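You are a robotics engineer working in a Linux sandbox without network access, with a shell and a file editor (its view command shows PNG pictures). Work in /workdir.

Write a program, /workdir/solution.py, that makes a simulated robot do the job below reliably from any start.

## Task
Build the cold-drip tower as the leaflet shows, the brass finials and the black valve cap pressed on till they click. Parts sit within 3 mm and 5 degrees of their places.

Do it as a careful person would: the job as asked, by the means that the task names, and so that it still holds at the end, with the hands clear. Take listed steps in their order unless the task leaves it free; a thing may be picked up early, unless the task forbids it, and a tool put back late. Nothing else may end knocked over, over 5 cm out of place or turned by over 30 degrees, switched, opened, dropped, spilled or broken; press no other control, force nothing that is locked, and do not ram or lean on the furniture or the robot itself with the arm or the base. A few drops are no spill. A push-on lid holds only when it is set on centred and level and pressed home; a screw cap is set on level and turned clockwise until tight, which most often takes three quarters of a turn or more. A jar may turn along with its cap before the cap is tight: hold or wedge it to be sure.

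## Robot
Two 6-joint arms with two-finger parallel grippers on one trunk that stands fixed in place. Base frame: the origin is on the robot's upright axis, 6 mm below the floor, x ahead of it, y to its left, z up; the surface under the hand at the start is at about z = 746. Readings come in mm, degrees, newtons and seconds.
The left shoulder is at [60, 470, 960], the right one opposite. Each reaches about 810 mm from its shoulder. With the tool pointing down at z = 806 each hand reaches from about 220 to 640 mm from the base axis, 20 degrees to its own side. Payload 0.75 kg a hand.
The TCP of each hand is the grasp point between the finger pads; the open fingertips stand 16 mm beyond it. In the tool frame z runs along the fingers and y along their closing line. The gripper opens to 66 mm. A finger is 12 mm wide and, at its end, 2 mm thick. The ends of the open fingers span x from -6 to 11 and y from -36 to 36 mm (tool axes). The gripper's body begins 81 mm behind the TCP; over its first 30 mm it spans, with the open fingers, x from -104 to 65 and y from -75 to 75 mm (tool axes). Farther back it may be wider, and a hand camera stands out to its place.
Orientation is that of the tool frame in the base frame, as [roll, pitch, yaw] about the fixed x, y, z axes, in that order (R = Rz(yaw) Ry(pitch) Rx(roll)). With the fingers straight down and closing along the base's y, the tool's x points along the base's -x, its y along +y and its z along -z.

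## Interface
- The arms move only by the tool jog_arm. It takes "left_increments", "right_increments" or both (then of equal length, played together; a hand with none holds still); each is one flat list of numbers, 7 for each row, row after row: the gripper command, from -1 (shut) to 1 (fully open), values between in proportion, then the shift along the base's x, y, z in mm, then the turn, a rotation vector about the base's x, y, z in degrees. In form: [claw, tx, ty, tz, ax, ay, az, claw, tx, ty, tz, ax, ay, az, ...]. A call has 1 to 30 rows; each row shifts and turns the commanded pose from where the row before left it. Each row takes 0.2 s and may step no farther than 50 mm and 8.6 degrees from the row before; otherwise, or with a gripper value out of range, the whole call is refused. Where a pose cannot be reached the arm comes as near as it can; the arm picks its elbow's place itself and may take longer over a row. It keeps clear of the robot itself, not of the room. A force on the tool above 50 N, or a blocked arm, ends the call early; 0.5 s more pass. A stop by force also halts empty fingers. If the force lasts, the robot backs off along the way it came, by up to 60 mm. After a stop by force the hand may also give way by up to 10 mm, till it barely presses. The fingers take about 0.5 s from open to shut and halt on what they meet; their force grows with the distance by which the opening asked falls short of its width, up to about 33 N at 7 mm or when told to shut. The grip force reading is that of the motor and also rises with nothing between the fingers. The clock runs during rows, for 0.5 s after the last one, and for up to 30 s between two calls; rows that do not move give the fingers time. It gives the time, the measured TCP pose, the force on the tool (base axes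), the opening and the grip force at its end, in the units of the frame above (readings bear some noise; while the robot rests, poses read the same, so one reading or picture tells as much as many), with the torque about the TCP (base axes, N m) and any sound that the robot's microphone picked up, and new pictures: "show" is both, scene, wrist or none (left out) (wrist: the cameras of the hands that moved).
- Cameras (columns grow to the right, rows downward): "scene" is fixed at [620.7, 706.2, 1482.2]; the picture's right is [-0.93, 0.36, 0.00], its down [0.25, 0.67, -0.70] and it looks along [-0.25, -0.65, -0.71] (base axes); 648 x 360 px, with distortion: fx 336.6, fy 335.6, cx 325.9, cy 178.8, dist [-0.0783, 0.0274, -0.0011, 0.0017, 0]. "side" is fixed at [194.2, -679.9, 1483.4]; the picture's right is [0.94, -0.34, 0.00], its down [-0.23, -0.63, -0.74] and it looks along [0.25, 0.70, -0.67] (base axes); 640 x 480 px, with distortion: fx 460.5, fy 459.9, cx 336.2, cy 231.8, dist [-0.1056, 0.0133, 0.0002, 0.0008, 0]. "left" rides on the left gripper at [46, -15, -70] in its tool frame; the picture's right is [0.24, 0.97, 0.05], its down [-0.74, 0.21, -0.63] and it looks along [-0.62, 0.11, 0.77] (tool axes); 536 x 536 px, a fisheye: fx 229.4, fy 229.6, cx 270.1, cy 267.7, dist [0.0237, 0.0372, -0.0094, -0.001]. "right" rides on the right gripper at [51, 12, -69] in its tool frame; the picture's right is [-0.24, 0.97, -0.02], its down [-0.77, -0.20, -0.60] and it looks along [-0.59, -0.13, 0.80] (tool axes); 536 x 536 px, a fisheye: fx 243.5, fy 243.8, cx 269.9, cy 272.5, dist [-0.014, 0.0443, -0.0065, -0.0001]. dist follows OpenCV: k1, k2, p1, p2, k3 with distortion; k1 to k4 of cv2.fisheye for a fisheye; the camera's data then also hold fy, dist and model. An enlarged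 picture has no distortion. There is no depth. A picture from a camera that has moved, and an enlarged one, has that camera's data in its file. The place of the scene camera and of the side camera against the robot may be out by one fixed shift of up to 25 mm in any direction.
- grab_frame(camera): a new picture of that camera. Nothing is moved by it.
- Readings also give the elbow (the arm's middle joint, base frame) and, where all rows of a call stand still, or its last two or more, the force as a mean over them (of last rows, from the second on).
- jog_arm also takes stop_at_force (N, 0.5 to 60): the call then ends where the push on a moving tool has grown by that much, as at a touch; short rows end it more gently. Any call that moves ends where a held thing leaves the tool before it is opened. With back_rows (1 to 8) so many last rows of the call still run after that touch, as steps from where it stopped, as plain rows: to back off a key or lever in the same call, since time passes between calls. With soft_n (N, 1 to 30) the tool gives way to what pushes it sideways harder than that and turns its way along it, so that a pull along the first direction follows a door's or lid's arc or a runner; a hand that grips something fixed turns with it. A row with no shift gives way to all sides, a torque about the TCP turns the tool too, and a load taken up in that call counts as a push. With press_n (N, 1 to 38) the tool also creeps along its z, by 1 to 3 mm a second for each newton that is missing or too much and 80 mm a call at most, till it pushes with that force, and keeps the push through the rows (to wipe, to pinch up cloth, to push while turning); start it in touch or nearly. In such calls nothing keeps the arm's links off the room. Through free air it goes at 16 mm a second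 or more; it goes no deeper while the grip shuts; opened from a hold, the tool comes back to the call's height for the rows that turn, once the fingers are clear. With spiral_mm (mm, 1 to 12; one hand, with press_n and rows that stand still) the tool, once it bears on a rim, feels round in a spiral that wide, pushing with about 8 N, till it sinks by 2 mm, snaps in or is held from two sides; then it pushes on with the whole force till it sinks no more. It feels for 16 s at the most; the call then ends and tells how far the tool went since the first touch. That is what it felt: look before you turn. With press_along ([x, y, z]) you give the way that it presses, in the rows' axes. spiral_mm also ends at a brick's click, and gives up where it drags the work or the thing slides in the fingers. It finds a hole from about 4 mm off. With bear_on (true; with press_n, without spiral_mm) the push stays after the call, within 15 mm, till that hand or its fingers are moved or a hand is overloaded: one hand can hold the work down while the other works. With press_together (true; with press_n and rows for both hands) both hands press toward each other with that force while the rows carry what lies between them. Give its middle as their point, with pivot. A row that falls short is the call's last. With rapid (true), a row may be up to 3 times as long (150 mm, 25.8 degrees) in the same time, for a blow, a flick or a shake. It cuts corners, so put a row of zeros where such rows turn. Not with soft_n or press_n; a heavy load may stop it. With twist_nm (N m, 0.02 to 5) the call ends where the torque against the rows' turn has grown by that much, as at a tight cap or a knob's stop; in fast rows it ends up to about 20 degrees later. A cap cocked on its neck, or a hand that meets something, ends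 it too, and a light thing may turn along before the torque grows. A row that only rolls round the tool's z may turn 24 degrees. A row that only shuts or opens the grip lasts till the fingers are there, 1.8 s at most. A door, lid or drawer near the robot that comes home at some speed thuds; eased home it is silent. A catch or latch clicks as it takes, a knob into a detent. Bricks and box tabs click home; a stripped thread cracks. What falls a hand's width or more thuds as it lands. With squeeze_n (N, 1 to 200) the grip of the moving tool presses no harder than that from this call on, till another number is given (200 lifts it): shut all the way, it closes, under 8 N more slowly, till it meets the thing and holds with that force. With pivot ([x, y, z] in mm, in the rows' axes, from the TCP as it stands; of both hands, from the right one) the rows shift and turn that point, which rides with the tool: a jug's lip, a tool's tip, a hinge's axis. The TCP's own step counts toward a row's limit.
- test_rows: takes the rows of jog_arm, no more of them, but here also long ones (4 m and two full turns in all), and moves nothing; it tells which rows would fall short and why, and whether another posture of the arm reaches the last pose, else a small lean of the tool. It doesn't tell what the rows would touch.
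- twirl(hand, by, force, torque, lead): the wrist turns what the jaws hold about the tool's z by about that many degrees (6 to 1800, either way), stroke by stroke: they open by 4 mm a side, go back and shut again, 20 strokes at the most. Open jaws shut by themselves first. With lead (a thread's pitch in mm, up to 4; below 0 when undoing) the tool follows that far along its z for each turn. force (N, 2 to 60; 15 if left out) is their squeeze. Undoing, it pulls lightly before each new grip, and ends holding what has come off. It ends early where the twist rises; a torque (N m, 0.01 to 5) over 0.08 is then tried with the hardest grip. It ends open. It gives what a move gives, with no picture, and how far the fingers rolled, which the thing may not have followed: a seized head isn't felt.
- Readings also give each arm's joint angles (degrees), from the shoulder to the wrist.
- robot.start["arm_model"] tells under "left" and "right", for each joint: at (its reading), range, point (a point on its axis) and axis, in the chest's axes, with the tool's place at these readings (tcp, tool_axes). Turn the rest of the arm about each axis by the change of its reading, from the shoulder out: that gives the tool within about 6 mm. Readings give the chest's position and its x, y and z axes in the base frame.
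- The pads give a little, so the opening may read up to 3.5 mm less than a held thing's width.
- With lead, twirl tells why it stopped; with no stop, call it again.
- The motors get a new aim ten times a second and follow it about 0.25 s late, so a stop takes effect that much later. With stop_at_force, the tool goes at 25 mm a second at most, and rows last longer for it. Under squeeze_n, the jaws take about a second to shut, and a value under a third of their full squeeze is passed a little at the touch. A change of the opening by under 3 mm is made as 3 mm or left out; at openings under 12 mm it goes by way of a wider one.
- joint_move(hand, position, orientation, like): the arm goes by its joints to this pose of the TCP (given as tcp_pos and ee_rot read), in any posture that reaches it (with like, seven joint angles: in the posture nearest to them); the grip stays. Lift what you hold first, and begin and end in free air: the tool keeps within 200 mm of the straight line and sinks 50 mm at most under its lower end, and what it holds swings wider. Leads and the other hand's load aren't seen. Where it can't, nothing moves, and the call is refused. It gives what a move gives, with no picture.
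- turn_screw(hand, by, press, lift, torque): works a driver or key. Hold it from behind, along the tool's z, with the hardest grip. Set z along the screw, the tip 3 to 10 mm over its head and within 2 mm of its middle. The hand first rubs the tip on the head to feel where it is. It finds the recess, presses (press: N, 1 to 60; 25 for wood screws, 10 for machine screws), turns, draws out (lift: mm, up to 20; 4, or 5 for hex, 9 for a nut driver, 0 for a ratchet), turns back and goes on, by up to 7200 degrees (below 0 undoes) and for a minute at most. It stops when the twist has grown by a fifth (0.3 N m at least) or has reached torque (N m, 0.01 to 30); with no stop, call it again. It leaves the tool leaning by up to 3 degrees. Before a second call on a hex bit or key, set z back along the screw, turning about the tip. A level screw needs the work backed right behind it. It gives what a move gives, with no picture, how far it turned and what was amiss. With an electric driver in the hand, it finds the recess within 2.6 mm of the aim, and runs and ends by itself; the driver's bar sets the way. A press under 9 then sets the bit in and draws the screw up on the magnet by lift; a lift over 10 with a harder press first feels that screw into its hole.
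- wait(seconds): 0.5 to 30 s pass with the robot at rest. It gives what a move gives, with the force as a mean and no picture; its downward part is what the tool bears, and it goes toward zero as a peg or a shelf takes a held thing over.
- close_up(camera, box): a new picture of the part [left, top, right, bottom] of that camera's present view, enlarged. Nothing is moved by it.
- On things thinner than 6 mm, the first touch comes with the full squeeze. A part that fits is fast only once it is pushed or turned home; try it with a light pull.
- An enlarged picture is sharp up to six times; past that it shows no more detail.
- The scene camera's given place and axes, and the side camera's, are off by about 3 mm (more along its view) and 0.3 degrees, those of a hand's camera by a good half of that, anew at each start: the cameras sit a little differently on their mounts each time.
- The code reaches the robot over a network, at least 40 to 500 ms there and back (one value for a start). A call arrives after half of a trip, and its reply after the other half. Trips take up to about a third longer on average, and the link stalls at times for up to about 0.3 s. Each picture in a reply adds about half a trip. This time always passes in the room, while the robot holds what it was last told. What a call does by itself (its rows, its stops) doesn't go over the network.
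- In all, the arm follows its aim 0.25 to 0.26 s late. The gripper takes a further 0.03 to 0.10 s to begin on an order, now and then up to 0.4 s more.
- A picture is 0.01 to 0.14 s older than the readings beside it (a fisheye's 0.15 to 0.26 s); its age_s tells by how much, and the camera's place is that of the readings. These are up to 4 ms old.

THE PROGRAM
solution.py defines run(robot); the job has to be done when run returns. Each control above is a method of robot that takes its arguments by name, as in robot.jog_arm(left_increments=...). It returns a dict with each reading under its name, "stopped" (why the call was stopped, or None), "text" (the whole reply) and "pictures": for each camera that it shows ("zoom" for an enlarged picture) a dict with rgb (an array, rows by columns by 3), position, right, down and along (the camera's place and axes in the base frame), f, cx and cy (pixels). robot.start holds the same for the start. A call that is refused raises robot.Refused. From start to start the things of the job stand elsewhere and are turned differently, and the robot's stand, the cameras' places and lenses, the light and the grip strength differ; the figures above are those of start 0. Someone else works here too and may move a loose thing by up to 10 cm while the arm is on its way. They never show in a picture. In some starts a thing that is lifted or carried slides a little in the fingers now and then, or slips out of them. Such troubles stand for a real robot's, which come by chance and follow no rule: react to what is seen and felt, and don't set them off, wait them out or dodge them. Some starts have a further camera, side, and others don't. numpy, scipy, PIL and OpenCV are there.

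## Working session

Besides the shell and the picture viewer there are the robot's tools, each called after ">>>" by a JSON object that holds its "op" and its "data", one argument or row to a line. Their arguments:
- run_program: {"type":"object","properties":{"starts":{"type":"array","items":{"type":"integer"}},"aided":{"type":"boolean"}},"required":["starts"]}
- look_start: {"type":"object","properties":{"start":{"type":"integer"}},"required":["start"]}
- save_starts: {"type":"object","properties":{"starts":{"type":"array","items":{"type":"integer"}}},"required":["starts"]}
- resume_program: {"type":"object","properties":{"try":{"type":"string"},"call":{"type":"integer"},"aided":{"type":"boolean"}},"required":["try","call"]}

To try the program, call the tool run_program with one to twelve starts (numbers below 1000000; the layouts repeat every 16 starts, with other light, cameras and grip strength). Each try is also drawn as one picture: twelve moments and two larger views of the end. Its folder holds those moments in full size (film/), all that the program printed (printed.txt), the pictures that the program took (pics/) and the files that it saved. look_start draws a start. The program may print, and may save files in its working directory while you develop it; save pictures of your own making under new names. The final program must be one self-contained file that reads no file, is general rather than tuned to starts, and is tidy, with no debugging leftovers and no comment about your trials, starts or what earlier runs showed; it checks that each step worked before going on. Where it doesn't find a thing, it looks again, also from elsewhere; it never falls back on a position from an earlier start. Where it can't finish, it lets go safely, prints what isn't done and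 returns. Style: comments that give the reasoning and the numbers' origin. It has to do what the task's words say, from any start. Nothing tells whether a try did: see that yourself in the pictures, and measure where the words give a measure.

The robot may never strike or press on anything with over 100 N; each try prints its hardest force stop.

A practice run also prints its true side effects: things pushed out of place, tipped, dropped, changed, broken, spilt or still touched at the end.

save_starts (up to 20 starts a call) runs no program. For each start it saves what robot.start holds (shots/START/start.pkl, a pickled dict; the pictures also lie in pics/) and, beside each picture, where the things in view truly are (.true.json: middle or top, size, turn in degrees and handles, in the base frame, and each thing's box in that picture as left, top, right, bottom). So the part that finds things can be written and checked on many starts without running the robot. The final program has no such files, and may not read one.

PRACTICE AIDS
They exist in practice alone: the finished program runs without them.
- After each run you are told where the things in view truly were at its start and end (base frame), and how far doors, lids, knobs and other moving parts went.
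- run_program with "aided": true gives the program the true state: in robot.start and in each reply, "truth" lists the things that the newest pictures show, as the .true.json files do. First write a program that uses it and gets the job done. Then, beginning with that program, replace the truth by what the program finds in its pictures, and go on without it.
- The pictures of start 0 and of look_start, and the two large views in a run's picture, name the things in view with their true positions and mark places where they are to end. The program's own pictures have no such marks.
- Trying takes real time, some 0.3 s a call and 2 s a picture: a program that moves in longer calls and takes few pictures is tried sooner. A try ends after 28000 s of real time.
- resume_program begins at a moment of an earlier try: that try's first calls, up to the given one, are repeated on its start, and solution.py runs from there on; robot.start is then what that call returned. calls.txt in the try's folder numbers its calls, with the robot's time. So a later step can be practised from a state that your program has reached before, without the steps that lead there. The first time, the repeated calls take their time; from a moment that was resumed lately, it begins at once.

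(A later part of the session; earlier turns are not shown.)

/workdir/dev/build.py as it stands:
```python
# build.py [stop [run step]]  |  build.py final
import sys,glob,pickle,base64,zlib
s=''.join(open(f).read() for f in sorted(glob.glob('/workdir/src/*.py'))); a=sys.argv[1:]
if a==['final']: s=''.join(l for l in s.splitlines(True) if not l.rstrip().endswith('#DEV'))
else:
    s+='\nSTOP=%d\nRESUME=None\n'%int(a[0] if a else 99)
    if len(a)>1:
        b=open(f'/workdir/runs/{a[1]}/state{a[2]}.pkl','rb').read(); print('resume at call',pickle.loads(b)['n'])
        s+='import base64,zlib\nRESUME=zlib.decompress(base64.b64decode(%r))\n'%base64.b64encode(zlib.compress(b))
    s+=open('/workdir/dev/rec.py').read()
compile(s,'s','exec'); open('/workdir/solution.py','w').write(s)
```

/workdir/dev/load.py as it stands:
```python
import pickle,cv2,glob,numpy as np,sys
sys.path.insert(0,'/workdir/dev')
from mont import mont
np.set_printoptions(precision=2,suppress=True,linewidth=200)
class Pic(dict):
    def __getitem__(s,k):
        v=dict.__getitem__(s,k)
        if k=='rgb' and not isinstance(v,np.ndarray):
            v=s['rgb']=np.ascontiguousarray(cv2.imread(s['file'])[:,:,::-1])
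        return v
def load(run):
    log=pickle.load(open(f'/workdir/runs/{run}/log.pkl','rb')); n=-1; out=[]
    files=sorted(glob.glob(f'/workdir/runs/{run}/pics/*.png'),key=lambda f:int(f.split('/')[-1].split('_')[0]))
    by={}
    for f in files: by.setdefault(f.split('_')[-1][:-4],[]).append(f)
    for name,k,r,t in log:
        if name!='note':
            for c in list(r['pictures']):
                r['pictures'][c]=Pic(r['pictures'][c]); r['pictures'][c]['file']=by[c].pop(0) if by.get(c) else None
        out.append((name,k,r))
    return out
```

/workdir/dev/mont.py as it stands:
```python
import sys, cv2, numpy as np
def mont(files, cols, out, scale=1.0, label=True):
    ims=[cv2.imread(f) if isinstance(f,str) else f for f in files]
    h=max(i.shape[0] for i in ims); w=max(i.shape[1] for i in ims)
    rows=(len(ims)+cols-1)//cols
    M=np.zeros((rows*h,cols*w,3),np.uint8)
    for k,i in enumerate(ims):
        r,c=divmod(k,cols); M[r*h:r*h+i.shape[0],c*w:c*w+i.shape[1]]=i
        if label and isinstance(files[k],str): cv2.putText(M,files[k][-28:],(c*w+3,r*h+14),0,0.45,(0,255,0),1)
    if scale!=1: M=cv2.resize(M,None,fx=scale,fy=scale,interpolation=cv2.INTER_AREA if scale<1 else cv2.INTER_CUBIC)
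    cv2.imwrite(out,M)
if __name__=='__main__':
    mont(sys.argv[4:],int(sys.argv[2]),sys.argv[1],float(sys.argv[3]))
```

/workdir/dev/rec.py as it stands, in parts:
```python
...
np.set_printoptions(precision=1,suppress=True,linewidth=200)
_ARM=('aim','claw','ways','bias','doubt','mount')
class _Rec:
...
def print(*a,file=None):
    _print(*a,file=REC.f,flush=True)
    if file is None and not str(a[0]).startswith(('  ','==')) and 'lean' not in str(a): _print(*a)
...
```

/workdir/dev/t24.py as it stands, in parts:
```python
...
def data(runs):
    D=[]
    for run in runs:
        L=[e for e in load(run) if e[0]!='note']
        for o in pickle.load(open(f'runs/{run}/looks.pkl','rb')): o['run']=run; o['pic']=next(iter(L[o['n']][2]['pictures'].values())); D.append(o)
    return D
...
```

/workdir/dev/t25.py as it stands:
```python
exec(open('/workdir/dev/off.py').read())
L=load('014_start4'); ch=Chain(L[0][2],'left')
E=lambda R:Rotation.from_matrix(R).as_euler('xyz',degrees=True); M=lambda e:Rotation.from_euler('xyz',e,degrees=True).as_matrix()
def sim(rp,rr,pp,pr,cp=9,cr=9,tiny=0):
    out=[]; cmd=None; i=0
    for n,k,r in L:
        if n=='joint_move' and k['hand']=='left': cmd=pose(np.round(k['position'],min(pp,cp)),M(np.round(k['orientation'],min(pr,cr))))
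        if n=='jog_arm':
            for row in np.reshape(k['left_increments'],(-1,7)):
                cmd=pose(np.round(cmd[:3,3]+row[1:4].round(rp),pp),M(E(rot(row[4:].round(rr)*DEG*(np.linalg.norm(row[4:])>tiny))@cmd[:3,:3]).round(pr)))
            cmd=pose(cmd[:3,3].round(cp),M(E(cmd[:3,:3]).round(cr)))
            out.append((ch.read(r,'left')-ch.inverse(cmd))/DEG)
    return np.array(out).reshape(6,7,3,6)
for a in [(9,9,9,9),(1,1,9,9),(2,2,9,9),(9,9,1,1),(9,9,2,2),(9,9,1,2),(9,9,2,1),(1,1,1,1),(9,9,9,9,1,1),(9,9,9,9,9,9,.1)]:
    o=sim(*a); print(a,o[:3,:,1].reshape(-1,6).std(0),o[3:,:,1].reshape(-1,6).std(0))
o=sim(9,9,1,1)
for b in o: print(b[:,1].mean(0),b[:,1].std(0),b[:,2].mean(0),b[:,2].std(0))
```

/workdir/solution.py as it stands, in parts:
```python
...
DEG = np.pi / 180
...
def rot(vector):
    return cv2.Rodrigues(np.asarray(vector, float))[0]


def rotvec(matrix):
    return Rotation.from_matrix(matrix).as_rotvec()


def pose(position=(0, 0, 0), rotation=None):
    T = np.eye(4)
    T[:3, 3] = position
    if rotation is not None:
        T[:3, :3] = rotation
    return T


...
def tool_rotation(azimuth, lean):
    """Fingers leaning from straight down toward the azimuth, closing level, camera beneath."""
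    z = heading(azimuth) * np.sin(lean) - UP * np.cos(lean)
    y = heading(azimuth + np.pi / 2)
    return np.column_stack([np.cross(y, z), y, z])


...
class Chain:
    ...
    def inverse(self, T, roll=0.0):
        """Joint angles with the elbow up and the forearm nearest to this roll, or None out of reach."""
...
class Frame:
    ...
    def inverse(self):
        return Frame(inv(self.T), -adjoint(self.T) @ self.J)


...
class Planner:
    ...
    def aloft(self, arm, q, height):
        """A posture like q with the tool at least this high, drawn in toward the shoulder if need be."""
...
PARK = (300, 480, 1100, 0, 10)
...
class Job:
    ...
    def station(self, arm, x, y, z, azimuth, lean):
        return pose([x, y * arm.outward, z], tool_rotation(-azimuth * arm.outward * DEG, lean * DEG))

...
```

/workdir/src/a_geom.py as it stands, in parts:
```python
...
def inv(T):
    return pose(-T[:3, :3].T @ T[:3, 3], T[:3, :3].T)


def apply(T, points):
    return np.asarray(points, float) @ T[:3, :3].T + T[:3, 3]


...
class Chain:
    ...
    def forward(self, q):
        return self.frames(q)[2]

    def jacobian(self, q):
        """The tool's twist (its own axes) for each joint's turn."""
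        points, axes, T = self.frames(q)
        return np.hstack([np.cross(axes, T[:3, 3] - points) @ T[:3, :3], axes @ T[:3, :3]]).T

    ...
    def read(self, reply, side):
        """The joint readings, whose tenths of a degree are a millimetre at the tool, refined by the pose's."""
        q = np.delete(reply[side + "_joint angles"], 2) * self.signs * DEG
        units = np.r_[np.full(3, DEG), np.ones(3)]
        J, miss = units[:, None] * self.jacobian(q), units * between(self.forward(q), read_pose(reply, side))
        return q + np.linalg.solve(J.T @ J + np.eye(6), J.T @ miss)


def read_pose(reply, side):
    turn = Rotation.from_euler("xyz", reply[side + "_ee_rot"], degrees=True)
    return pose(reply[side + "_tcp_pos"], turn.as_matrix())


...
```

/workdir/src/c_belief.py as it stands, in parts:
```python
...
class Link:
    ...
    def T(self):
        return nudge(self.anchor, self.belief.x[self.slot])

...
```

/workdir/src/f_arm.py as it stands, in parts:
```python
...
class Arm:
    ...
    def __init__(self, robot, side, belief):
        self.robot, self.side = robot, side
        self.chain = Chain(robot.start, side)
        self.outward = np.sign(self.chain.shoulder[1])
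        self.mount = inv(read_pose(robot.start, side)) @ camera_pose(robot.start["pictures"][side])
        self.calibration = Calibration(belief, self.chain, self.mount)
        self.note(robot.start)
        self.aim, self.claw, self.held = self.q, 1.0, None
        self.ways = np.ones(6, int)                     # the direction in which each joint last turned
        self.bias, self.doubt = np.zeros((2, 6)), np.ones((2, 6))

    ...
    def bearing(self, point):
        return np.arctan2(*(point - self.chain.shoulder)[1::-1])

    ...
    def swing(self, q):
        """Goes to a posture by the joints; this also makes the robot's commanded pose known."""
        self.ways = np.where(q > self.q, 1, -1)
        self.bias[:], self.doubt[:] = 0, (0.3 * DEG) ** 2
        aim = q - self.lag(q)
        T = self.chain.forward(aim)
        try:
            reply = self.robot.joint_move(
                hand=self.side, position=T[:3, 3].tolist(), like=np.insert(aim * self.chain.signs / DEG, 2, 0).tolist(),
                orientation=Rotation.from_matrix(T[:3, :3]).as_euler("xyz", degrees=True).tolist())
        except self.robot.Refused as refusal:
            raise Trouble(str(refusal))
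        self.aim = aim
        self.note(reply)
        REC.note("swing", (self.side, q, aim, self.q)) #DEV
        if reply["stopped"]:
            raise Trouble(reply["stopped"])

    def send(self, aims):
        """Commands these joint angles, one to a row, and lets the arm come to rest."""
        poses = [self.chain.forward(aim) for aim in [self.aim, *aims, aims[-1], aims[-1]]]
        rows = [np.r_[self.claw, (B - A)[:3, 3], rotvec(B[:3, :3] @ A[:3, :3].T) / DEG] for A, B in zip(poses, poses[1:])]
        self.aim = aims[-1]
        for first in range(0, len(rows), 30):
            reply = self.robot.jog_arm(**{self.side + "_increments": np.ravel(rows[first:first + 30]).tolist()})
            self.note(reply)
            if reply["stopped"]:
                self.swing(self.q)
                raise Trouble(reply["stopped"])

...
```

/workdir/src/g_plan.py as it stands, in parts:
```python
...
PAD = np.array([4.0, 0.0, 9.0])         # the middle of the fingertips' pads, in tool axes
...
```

```bash
cd /workdir && python3 - <<'EOF'
exec(open('/workdir/dev/t25.py').read().split("for a in [")[0])
for run in ('014_start4','014_start3'):
  L=load(run); o=sim(1,2,9,9).reshape(-1,6); R=[r for n,k,r in L if n=='jog_arm']; tau=[]
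  for r in R:
    q=ch.read(r,'left'); T=ch.forward(q)[:3,:3]; tau.append(ch.jacobian(q).T@np.r_[T.T@r['left_ft_force']/1000,T.T@r['left_torque']])
  tau=np.array(tau)
  for sl in (slice(0,63),slice(63,126)):
    s=''
    for j in range(6):
      p=np.polyfit(tau[sl,j],o[sl,j],1); s+=' | %.2f %.2f sd %.2f>%.2f'%(*p,o[sl,j].std(),(o[sl,j]-np.polyval(p,tau[sl,j])).std())
    print(s)
print(np.c_[o[:21],tau[:21]])
EOF
```

```text
 | 0.01 0.07 sd 0.05>0.05 | 0.07 0.44 sd 0.11>0.11 | 0.07 0.21 sd 0.19>0.18 | 0.34 0.20 sd 0.21>0.21 | 0.15 0.22 sd 0.19>0.19 | 0.91 -0.05 sd 0.21>0.21
 | -0.04 0.11 sd 0.07>0.07 | -0.03 2.15 sd 0.13>0.13 | 0.08 0.18 sd 0.29>0.28 | 0.12 0.17 sd 0.21>0.21 | 0.18 0.58 sd 0.26>0.26 | 2.75 0.10 sd 0.26>0.25
 | 0.04 0.14 sd 0.07>0.07 | 0.01 0.39 sd 0.10>0.10 | 0.02 0.16 sd 0.21>0.21 | -0.55 0.07 sd 0.17>0.16 | 0.30 0.29 sd 0.19>0.19 | -1.73 0.16 sd 0.23>0.23
 | 0.02 0.12 sd 0.08>0.08 | 0.10 2.13 sd 0.15>0.15 | 0.01 0.06 sd 0.30>0.30 | -0.30 0.17 sd 0.27>0.27 | 0.26 0.74 sd 0.26>0.25 | -0.41 0.17 sd 0.28>0.28
[[ 0.07  0.42  0.61  0.13  0.04  0.1  -0.21 -0.4   0.21 -0.05  0.22  0.02]
 [ 0.14  0.49 -0.14  0.13  0.45 -0.18  0.08 -0.66 -0.45  0.07 -0.09  0.03]
 [ 0.13  0.54 -0.12  0.07  0.61 -0.17 -0.2  -0.69  0.03  0.03  0.3   0.05]
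 [ 0.06  0.25  0.35 -0.03  0.08  0.24  0.39 -0.39 -0.59  0.18 -0.24  0.07]
 [ 0.06  0.18  0.41  0.27  0.06  0.06  0.13 -1.03 -0.58  0.04 -0.03 -0.02]
 [ 0.05  0.19  0.34  0.18  0.11  0.04  0.24 -0.85 -0.61  0.1  -0.12  0.01]
 [ 0.08  0.34  0.37  0.16  0.11 -0.01 -0.28 -0.87 -0.48 -0.1  -0.11 -0.02]
 [ 0.19  0.32  0.21  0.03  0.23  0.26 -0.2  -0.99 -1.02 -0.01 -0.36  0.03]
 [ 0.21  0.31  0.07  0.    0.3   0.27  0.06 -0.32 -0.56  0.07 -0.25  0.03]
 [ 0.14  0.47  0.55  0.18 -0.12 -0.12  0.22 -0.93 -1.06  0.02 -0.41 -0.02]
 [ 0.18  0.5  -0.16  0.23  0.48  0.04  0.07 -1.   -0.62  0.03 -0.07  0.01]
 [ 0.2   0.36  0.04  0.23  0.43  0.05  0.25 -0.54 -0.43  0.09 -0.07  0.04]
 [ 0.1   0.46  0.79 -0.17 -0.24  0.27  0.11 -1.01 -0.96  0.05 -0.3   0.02]
 [ 0.15  0.42  0.16  0.02  0.43 -0.12  0.26 -1.13 -0.81  0.08 -0.17  0.  ]
 [ 0.14  0.44  0.15  0.02  0.37 -0.13  0.04 -0.6  -0.65  0.   -0.2  -0.  ]
 [ 0.15  0.44  0.15 -0.13  0.13  0.38 -0.16 -0.76 -0.76 -0.03 -0.23 -0.01]
 [ 0.2   0.5   0.04 -0.13  0.14  0.38  0.76 -0.81 -0.61  0.19 -0.14 -0.01]
 [ 0.23  0.32  0.39 -0.21  0.08  0.42  0.16 -0.29 -0.41  0.09 -0.14  0.02]
 [ 0.09  0.47  0.14 -0.06  0.24  0.04  0.45 -0.24  0.42  0.16  0.34  0.04]
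 [ 0.11  0.33 -0.    0.22  0.45  0.21 -0.33 -0.96 -0.9  -0.05 -0.27  0.01]
 [ 0.11  0.49 -0.02  0.22  0.52  0.2  -0.35 -0.7  -0.23 -0.1   0.1  -0.02]]
```

```bash
cd /workdir && python3 - <<'EOF'
p='/workdir/src/f_arm.py'; s=open(p).read()
s=s.replace('''        poses = [self.chain.forward(aim) for aim in [self.aim, *aims, aims[-1], aims[-1]]]
        rows = [np.r_[self.claw, (B - A)[:3, 3], rotvec(B[:3, :3] @ A[:3, :3].T) / DEG] for A, B in zip(poses, poses[1:])]
        self.aim = aims[-1]
''','''        rows, self.aim = [], aims[-1]
        for aim in aims:                                # the robot takes rows in tenths of a mm, hundredths of a degree
            A, B = self.command, self.chain.forward(aim)
            shift, turn = (B - A)[:3, 3].round(1), (rotvec(B[:3, :3] @ A[:3, :3].T) / DEG).round(2)
            self.command = pose(A[:3, 3] + shift, rot(turn * DEG) @ A[:3, :3])
            rows.append(np.r_[self.claw, shift, turn])
        rows += [np.r_[self.claw, np.zeros(6)]] * 2
''')
s=s.replace("        self.aim = aim\n","        self.aim, self.command = aim, T\n")
s=s.replace("self.aim, self.claw, self.held = self.q, 1.0, None","self.aim, self.command, self.claw, self.held = self.q, self.read, 1.0, None")
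open(p,'w').write(s)
EOF
sed -i "s/_ARM=('aim',/_ARM=('aim','command',/" dev/rec.py
cat > dev/x_slow2.py <<'EOF'

def _slow(robot):
    J=Job(robot); rng=np.random.default_rng(1)
    for arm in J.arms:
        arm.swing(J.planner.aloft(arm, arm.q, 1080)); arm.swing(arm.chain.inverse(J.station(arm, *PARK)))
    a=J.arms[0]; p=np.array([400,0,930.]); a.swing(a.chain.inverse(pose(p,tool_rotation(a.bearing(p),20*DEG))))
    d=np.array([1,1,1,1,-1,1])*DEG
    a.send(list(np.linspace(a.aim,a.aim+2.5*d,20)[1:])); q0=a.q; out=[]
    for i in range(36):
        a.send([a.aim+.03*d]); out.append((a.q-q0)/d)
    for r in (np.array(out).T*100).round().astype(int): print(' '.join(map(str,r)))
_run=_slow
EOF
python3 dev/build.py; cat dev/x_slow2.py >> solution.py
```

```text
(no output)
```

>>> {"op": "run_program", "data": {
  "starts": [4],
  "aided": true
}}

```text
start 4: the program ran to its end; ended at 61 s after 42 calls; force stops 0; side effects: none; picture: runs/015_start4/film.png
truly, at the start (base frame, mm): drip tower base middle [591.0, -47.0, 755.0], turned -106.0 degrees; dark post middle [681.0, 353.0, 817.0], turned 53.0 degrees; pale post middle [600.0, 359.0, 819.0], turned -22.0 degrees; dark post middle [678.0, 296.0, 817.0], turned -66.0 degrees; pale post middle [592.0, 310.0, 819.0], turned -46.0 degrees; dark post middle [675.0, 239.0, 817.0], turned 58.0 degrees; pale post middle [606.0, 255.0, 819.0], turned 66.0 degrees; tower shelf middle [457.0, 292.0, 776.0], turned -154.0 degrees; tower shelf middle [399.0, -352.0, 776.0], turned 22.0 degrees; drip carafe middle [589.0, -205.0, 799.0], turned 143.0 degrees; grounds cylinder middle [469.0, -210.0, 795.0], turned 94.0 degrees; drip sieve middle [671.0, 132.0, 788.0], turned -81.0 degrees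; shower dish middle [373.0, -173.0, 768.0], turned -165.0 degrees; water tank middle [591.0, -313.0, 803.0], turned 45.0 degrees; valve stem middle [600.0, 197.0, 805.0], turned -133.0 degrees; tank lid middle [598.0, -413.0, 767.0], turned 115.0 degrees
truly, at the end (base frame, mm): drip tower base middle [591.0, -47.0, 755.0], turned -106.0 degrees; dark post middle [681.0, 353.0, 817.0], turned 53.0 degrees; pale post middle [600.0, 359.0, 819.0], turned -22.0 degrees; dark post middle [678.0, 296.0, 817.0], turned -66.0 degrees; pale post middle [592.0, 310.0, 819.0], turned -46.0 degrees; dark post middle [675.0, 239.0, 817.0], turned 58.0 degrees; pale post middle [606.0, 255.0, 819.0], turned 66.0 degrees; tower shelf middle [457.0, 292.0, 776.0], turned -154.0 degrees; tower shelf middle [399.0, -352.0, 776.0], turned 22.0 degrees; drip carafe middle [589.0, -205.0, 799.0], turned 143.0 degrees; grounds cylinder middle [469.0, -210.0, 795.0], turned 94.0 degrees; drip sieve middle [671.0, 132.0, 788.0], turned -81.0 degrees; shower dish middle [373.0, -173.0, 768.0], turned -165.0 degrees; water tank middle [591.0, -313.0, 803.0], turned 45.0 degrees; valve stem middle [600.0, 197.0, 805.0], turned -133.0 degrees; tank lid middle [598.0, -413.0, 767.0], turned 115.0 degrees
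4 4 8 8 12 20 20 23 23 29 39 42 42 42 42 42 42 42 46 53 65 65 67 67 78 87 87 87 90 88 91 91 109 110 119 119
2 2 4 4 9 16 15 14 14 19 28 72 72 75 77 76 76 79 79 77 79 79 86 86 86 95 95 95 94 112 112 112 115 116 117 117
34 34 31 31 38 59 60 63 63 65 68 56 56 56 54 57 57 57 58 69 67 67 64 64 69 71 71 71 113 114 115 115 116 115 117 117
21 21 21 21 19 37 43 48 48 46 45 85 85 89 89 88 88 88 87 84 84 84 109 109 109 107 107 107 109 125 126 126 129 129 127 127
24 24 25 25 44 59 58 62 62 72 75 5 5 3 2 21 21 23 43 62 63 63 63 63 63 83 83 83 106 94 93 93 95 114 123 123
1 1 3 3 9 18 16 20 20 29 39 42 42 40 40 40 40 40 41 45 61 61 60 60 60 70 70 70 70 70 71 71 84 83 93 93
real 32 s, in calls 32 s, cpu 0, calls 42
```

```bash
cd /workdir && python3 - <<'EOF'
exec(open('/workdir/dev/t25.py').read().split("for a in [")[0])
L=load('015_start4'); i=0
for n,k,r in L:
    if n=='joint_move' and k['hand']=='left': cmd=pose(k['position'],M(k['orientation']))
    if n=='jog_arm':
        rows=np.reshape(k['left_increments'],(-1,7))
        for row in rows: cmd=pose(cmd[:3,3]+row[1:4],rot(row[4:]*DEG)@cmd[:3,:3])
        T=read_pose(r,'left')
        if 3<i<31: print(i,r['time'],np.delete(r['left_joint angles'],2),(T-cmd)[:3,3].round(1),(rotvec(T[:3,:3]@cmd[:3,:3].T)/DEG).round(1),r['left_ft_force'],r['right_joint angles'][1::2])
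        i+=1
EOF
```

```text
4 18.3 [51.8 36.5 69.3 -2.6 55.7 -2.4] [-3.4 -0.3 -4.3] [ 0.2  0.5 -0.1] [0.0, -1.5, 2.6] [-28.7, 110.0, 88.4]
5 19.6 [51.8 36.5 69.3 -2.6 55.5 -2.5] [-3.2 -0.6 -4.6] [ 0.1  0.4 -0.1] [0.7, -0.2, 2.1] [-28.7, 110.0, 88.4]
6 21.0 [51.7 36.6 69.5 -2.8 55.3 -2.6] [-2.8  0.4 -5.9] [ 0.3  0.4 -0.1] [-2.1, 0.0, 1.5] [-28.7, 110.0, 88.4]
7 22.3 [51.7 36.6 69.5 -2.9 55.3 -2.6] [-3.1  0.2 -5.5] [ 0.3  0.4 -0.1] [-0.4, 1.3, -0.2] [-28.7, 110.0, 88.4]
8 23.7 [51.7 36.6 69.6 -2.9 55.3 -2.6] [-2.9  0.2 -5. ] [ 0.3  0.3 -0.2] [-1.3, -0.7, 2.3] [-28.7, 110.0, 88.4]
9 25.0 [51.7 36.6 69.6 -2.9 55.3 -2.6] [-3.2 -0.1 -4.6] [ 0.2  0.4 -0.2] [-0.4, -0.6, 0.8] [-28.7, 110.0, 88.4]
10 26.3 [51.6 36.6 69.6 -2.9 55.2 -2.7] [-2.9 -0.2 -4.7] [ 0.2  0.4 -0.2] [0.6, -0.8, 0.8] [-28.7, 110.0, 88.4]
11 27.8 [51.5 36.7 69.6 -2.9 55.2 -2.8] [-2.5  0.3 -5.3] [ 0.1  0.4 -0.2] [-0.3, -0.2, 1.0] [-28.7, 110.0, 88.4]
12 29.1 [51.5 37.1 69.5 -3.3 55.9 -2.8] [-2.9  2.7 -9.2] [ 1.1  0.8 -0.3] [-2.6, 3.7, -0.4] [-28.7, 110.0, 88.4]
13 30.5 [51.5 37.1 69.5 -3.3 55.9 -2.8] [-3.2  2.4 -8.8] [ 1.1  0.8 -0.2] [-4.0, 4.0, 0.0] [-28.7, 110.0, 88.4]
14 31.8 [51.5 37.1 69.5 -3.3 55.9 -2.8] [-3.4  2.2 -8.6] [ 1.2  0.8 -0.2] [-2.9, 2.6, 0.4] [-28.7, 110.0, 88.4]
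15 33.1 [51.5 37.2 69.5 -3.3 55.9 -2.8] [-3.7  1.9 -8.3] [ 1.1  0.8 -0.2] [-1.9, 3.7, 0.5] [-28.7, 110.0, 88.4]
16 34.5 [51.5 37.2 69.5 -3.3 55.7 -2.8] [-3.6  1.2 -7.7] [ 0.9  0.7 -0.2] [-0.3, 1.0, 1.4] [-28.7, 110.0, 88.4]
17 35.8 [51.5 37.2 69.5 -3.3 55.7 -2.8] [-3.9  0.9 -7.3] [ 0.9  0.7 -0.2] [-0.4, 0.0, 0.7] [-28.7, 110.0, 88.4]
18 37.2 [51.5 37.2 69.5 -3.3 55.7 -2.8] [-4.1  0.6 -7.1] [ 0.8  0.7 -0.2] [-1.0, 2.0, 0.7] [-28.7, 110.0, 88.4]
19 38.5 [51.4 37.2 69.5 -3.3 55.5 -2.8] [-3.8  0.  -6.6] [ 0.6  0.6 -0.2] [0.2, -1.8, 1.1] [-28.7, 110.0, 88.4]
20 39.8 [51.3 37.2 69.6 -3.3 55.3 -2.9] [-3.4  0.  -6.3] [ 0.5  0.5 -0.1] [0.2, -0.7, 1.6] [-28.7, 110.0, 88.4]
21 41.2 [51.2 37.2 69.6 -3.3 55.3 -3. ] [-2.7  0.4 -6. ] [ 0.4  0.6 -0.1] [-0.4, -0.4, 0.1] [-28.7, 110.0, 88.4]
22 42.5 [51.2 37.2 69.6 -3.3 55.3 -3. ] [-2.9  0.1 -5.5] [ 0.4  0.6 -0.1] [0.5, -0.8, 1.6] [-28.7, 110.0, 88.4]
23 43.8 [51.2 37.3 69.6 -3.5 55.3 -3. ] [-2.5  0.3 -5.6] [ 0.6  0.4 -0.1] [-0.4, 0.2, 0.7] [-28.7, 110.0, 88.4]
24 45.2 [51.2 37.3 69.6 -3.5 55.3 -3. ] [-2.7  0.  -5.1] [ 0.5  0.4 -0.1] [-0.6, 1.1, 1.0] [-28.7, 110.0, 88.4]
25 46.5 [51.1 37.3 69.6 -3.5 55.3 -3. ] [-2.3  0.6 -5. ] [ 0.5  0.4 -0. ] [0.3, -0.2, 1.6] [-28.7, 110.0, 88.4]
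26 47.8 [51.  37.4 69.7 -3.5 55.1 -3.1] [-1.5  0.4 -5.3] [ 0.4  0.4 -0. ] [-0.4, -0.5, 1.6] [-28.7, 110.0, 88.4]
27 49.2 [51.  37.4 69.7 -3.5 55.1 -3.1] [-1.8  0.1 -4.9] [ 0.4  0.4 -0. ] [0.5, -0.6, 1.0] [-28.7, 110.0, 88.4]
28 50.5 [51.  37.4 69.7 -3.5 55.1 -3.1] [-2.  -0.2 -4.4] [0.3 0.4 0. ] [0.3, 0.5, 1.0] [-28.7, 110.0, 88.4]
29 51.9 [51.  37.4 70.1 -3.5 54.9 -3.1] [-2.8  0.7 -6.2] [0.4 0.5 0. ] [1.6, -1.6, 1.3] [-28.7, 110.0, 88.4]
30 53.2 [51.  37.5 70.1 -3.7 55.  -3.1] [-3.3  1.1 -7.7] [ 0.7  0.7 -0.1] [-2.4, 3.2, 0.3] [-28.7, 110.0, 88.4]
```

```bash
cd /workdir; python3 - <<'EOF'
import sys; sys.argv=['x']; __name__='x'
exec(open('/workdir/dev/t24.py').read())
for run in ['013_start4','013_start28','012_start10']:
  last=None
  for o in data([run]):
    if o['held'] and o['q']>.3 and (o['kind']=='shelf' or run=='013_start28'):
        T=o['T'].copy(); T[:3,3]*=o['scale']; G=inv(o['H'])@o['C']@T; G0=inv(o['H'])@o['T0']
        if o['kind']=='shelf' or (last!=(o['kind'],o['side'])): print(run,o['n'],o['kind'],'%.2f'%o['q'],'pad moved',apply(G@inv(G0),PAD)-PAD,'turn',rotvec(G[:3,:3]@G0[:3,:3].T)/DEG)
        last=o['kind'],o['side']
mont(['runs/013_start4/v0393.jpg','runs/013_start4/v0398.jpg','runs/013_start4/v0402.jpg','runs/012_start10/v0205.jpg','runs/012_start10/v0213.jpg','runs/012_start4/v0048.jpg'],3,'out/m.png',.8)
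EOF
```

```text
013_start4 402 shelf 0.63 pad moved [-1.14  3.15  0.24] turn [0.61 0.09 1.62]
013_start28 50 dark post 0.78 pad moved [-1.17  0.89 -0.57] turn [ 0.86 -0.12 -0.41]
013_start28 66 pale post 0.80 pad moved [-0.2  0.2  0.5] turn [ 0.07 -0.01 -0.03]
013_start28 71 pale post 0.71 pad moved [ 2.21 -0.92 -0.11] turn [-0.17  0.23  0.03]
013_start28 102 finial 0.87 pad moved [-0.24  0.03 -1.26] turn [-0.49 -2.61  0.36]
013_start28 106 finial 0.84 pad moved [ 1.23 -2.86  0.41] turn [ 0.52  2.85 -0.46]
013_start28 136 stem 0.85 pad moved [1.51 0.85 4.43] turn [ 0.73  1.71 -0.52]
013_start28 140 stem 0.76 pad moved [ 5.34  4.97 -4.16] turn [ 2.03 -1.92 -1.57]
013_start28 169 sieve 0.72 pad moved [0.17 0.33 0.19] turn [ 0.17 -0.27 -0.12]
013_start28 173 sieve 0.71 pad moved [7.47 0.81 3.33] turn [-0.31 -2.17  0.1 ]
013_start28 203 carafe 0.37 pad moved [-0.28 -0.1  -0.1 ] turn [-0.09 -0.12  0.05]
013_start28 207 carafe 0.49 pad moved [-2.26 -4.12  0.6 ] turn [-0.24  0.79  0.03]
013_start28 234 cylinder 0.57 pad moved [-0.4  -0.14 -0.34] turn [-0.47  1.13  0.17]
013_start28 238 cylinder 0.47 pad moved [-3.09 -0.88  0.41] turn [ 0.7   0.34 -0.35]
013_start28 267 dish 0.68 pad moved [0.09 0.09 0.59] turn [-0.08 -0.06  0.07]
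013_start28 271 dish 0.68 pad moved [-1.84 -0.35  0.45] turn [ 0.33  1.13 -0.33]
013_start28 295 tank 0.46 pad moved [-0.46  0.13  0.39] turn [ 0.4  -0.69 -0.24]
013_start28 300 tank 0.44 pad moved [-2.64 -4.2   0.35] turn [-0.32  1.23  0.09]
013_start28 317 lid 0.58 pad moved [ 0.36  0.18 -0.8 ] turn [-0.04  0.09  0.05]
012_start10 205 shelf 0.78 pad moved [0.14 0.35 0.31] turn [-0.3  -0.01 -1.31]
012_start10 208 shelf 0.48 pad moved [1.06 0.11 0.71] turn [-0.04 -1.4  -0.57]
012_start10 209 shelf 0.31 pad moved [ 0.53 -0.47  0.48] turn [ 0.01 -0.41 -0.32]
012_start10 212 shelf 0.48 pad moved [ 0.01 -0.02  0.17] turn [ 0.07 -0.18  0.  ]
012_start10 213 shelf 0.35 pad moved [-0.21 -0.23  0.29] turn [-0.02 -0.33 -0.22]
```

View /workdir/out/m.png

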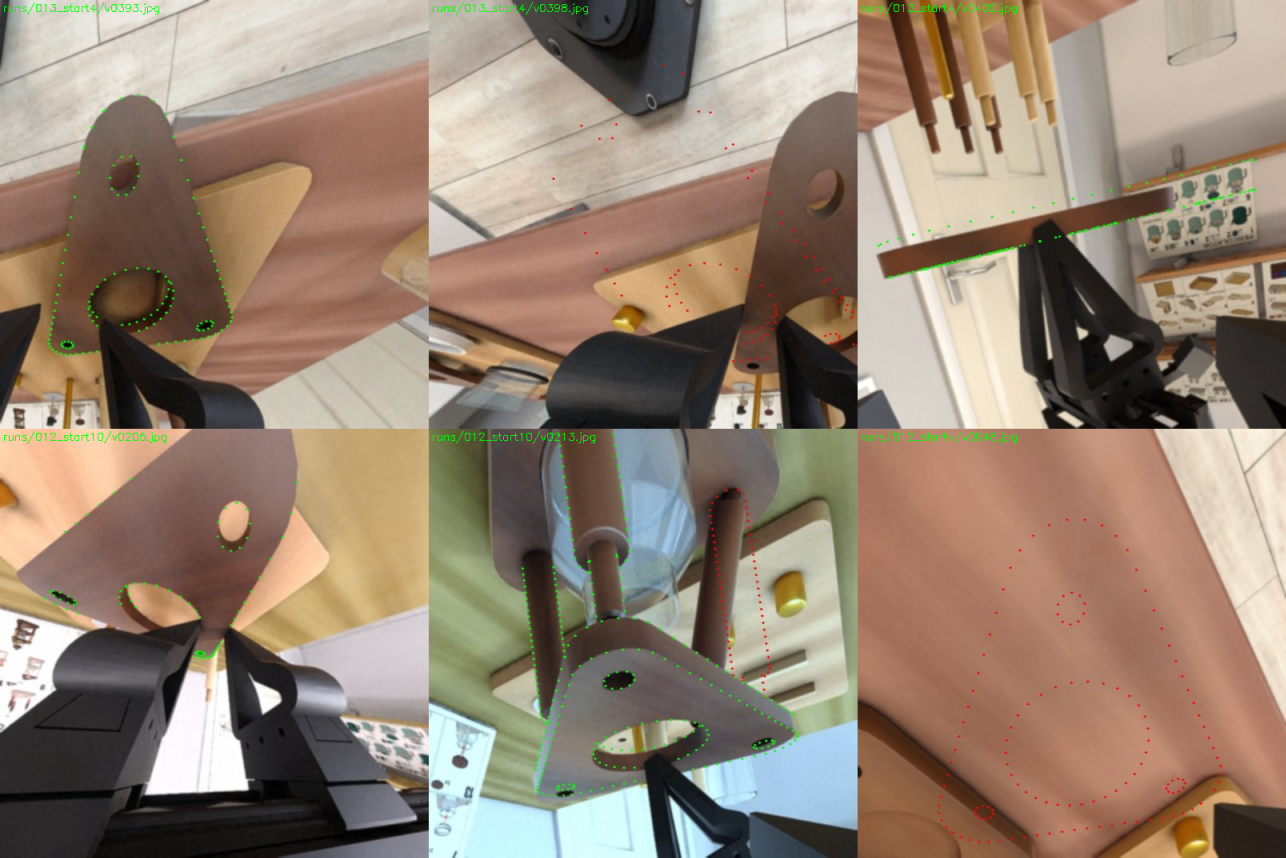

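```bash
cd /workdir && python3 - <<'EOF'
exec(open('/workdir/dev/off.py').read())
for run in ('012_start4','012_start10','012_start3'):
    L=load(run); c=0
    for (n0,k0,r0),(n,k,r) in zip(L,L[1:]):
        if n=='note' and k=='line' and c<5:
            c+=1; s=r[0]; T=read_pose(r0,s); print(run,s,r[8],T[:3,3],'lean %.0f'%(np.arccos(-T[2,2])/DEG),r[9],(r[5]-r[2])/DEG)
EOF
python3 dev/mont.py out/m.png 2 1 runs/012_start3/v0069.jpg runs/012_start3/v0051.jpg
```

```text
012_start4 right None [561.7 -42.3 780.9] lean 28 [-2.8 -1.5  1.4] [-0.   -0.08  0.8   0.47 -0.38 -0.41]
012_start4 right (0, 6) [563.1 -42.  777.1] lean 27 [-15.1 -14.6  18.9] [ 0.09 -0.33  0.01 -0.36  0.72  0.32]
012_start4 right (6, 6) [418.3  -1.5 768.4] lean 28 [ 3.3  5.3 -2.9] [-0.04  0.63 -0.11 -0.1   0.28  0.16]
012_start4 right (6, 0) [419.   -1.6 770. ] lean 28 [ 2.2  1.7 -2.5] [-0.01 -0.11 -0.15 -0.23  0.34  0.09]
012_start4 right None [419.3  -2.8 830.3] lean 28 [ 0.6  1.  -2.3] [ 0.02 -0.19  0.35 -0.58 -0.23  0.6 ]
012_start10 left None [488.5  -7.7 783.5] lean 26 [-4.3  3.8  1. ] [-0.1  -0.2   0.35  0.19 -0.37  0.3 ]
012_start10 left (0, 6) [491.   -9.6 777.1] lean 26 [-2.7  2.  10.6] [ 0.03 -0.1  -0.47 -0.21 -0.06 -0.19]
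012_start10 left (6, 6) [444.2  21.4 778.4] lean 26 [ 9.5 -6.5  2.4] [ 1.29 -0.32 -0.38 -0.28 -0.04 -0.11]
012_start10 left (6, 0) [444.5  21.9 778.3] lean 26 [ 2.2 -2.2 -2. ] [ 0.06  0.   -0.   -0.06  0.06 -0.04]
012_start10 left None [445.8  20.  840.4] lean 27 [ 0.6 -0.7 -3.3] [ 0.07  0.17 -0.66 -0.46  0.14 -0.03]
012_start3 left None [352.4 -41.3 785.4] lean 15 [-0.5 -1.   0.9] [-0.05 -0.09  0.19 -0.22 -0.41 -0.16]
012_start3 left (0, 6) [351.2 -39.5 778.3] lean 14 [-7.4 10.6 16.6] [-0.16 -0.37  0.02  0.17  0.77 -0.15]
012_start3 left (6, 6) [338.5  -9.3 779.8] lean 16 [  3.4 -11.1   1.9] [-0.56 -0.08 -0.63 -0.08 -0.26  0.64]
012_start3 left (6, 0) [338.2  -9.3 779.8] lean 16 [ 1.1 -2.8 -4.1] [-0.03 -0.03  0.07 -0.   -0.05  0.43]
012_start3 left None [339.1 -10.2 840.6] lean 16 [ 0.5 -1.5 -2.4] [ 0.12  0.13 -0.48  0.13  0.39 -0.41]
```

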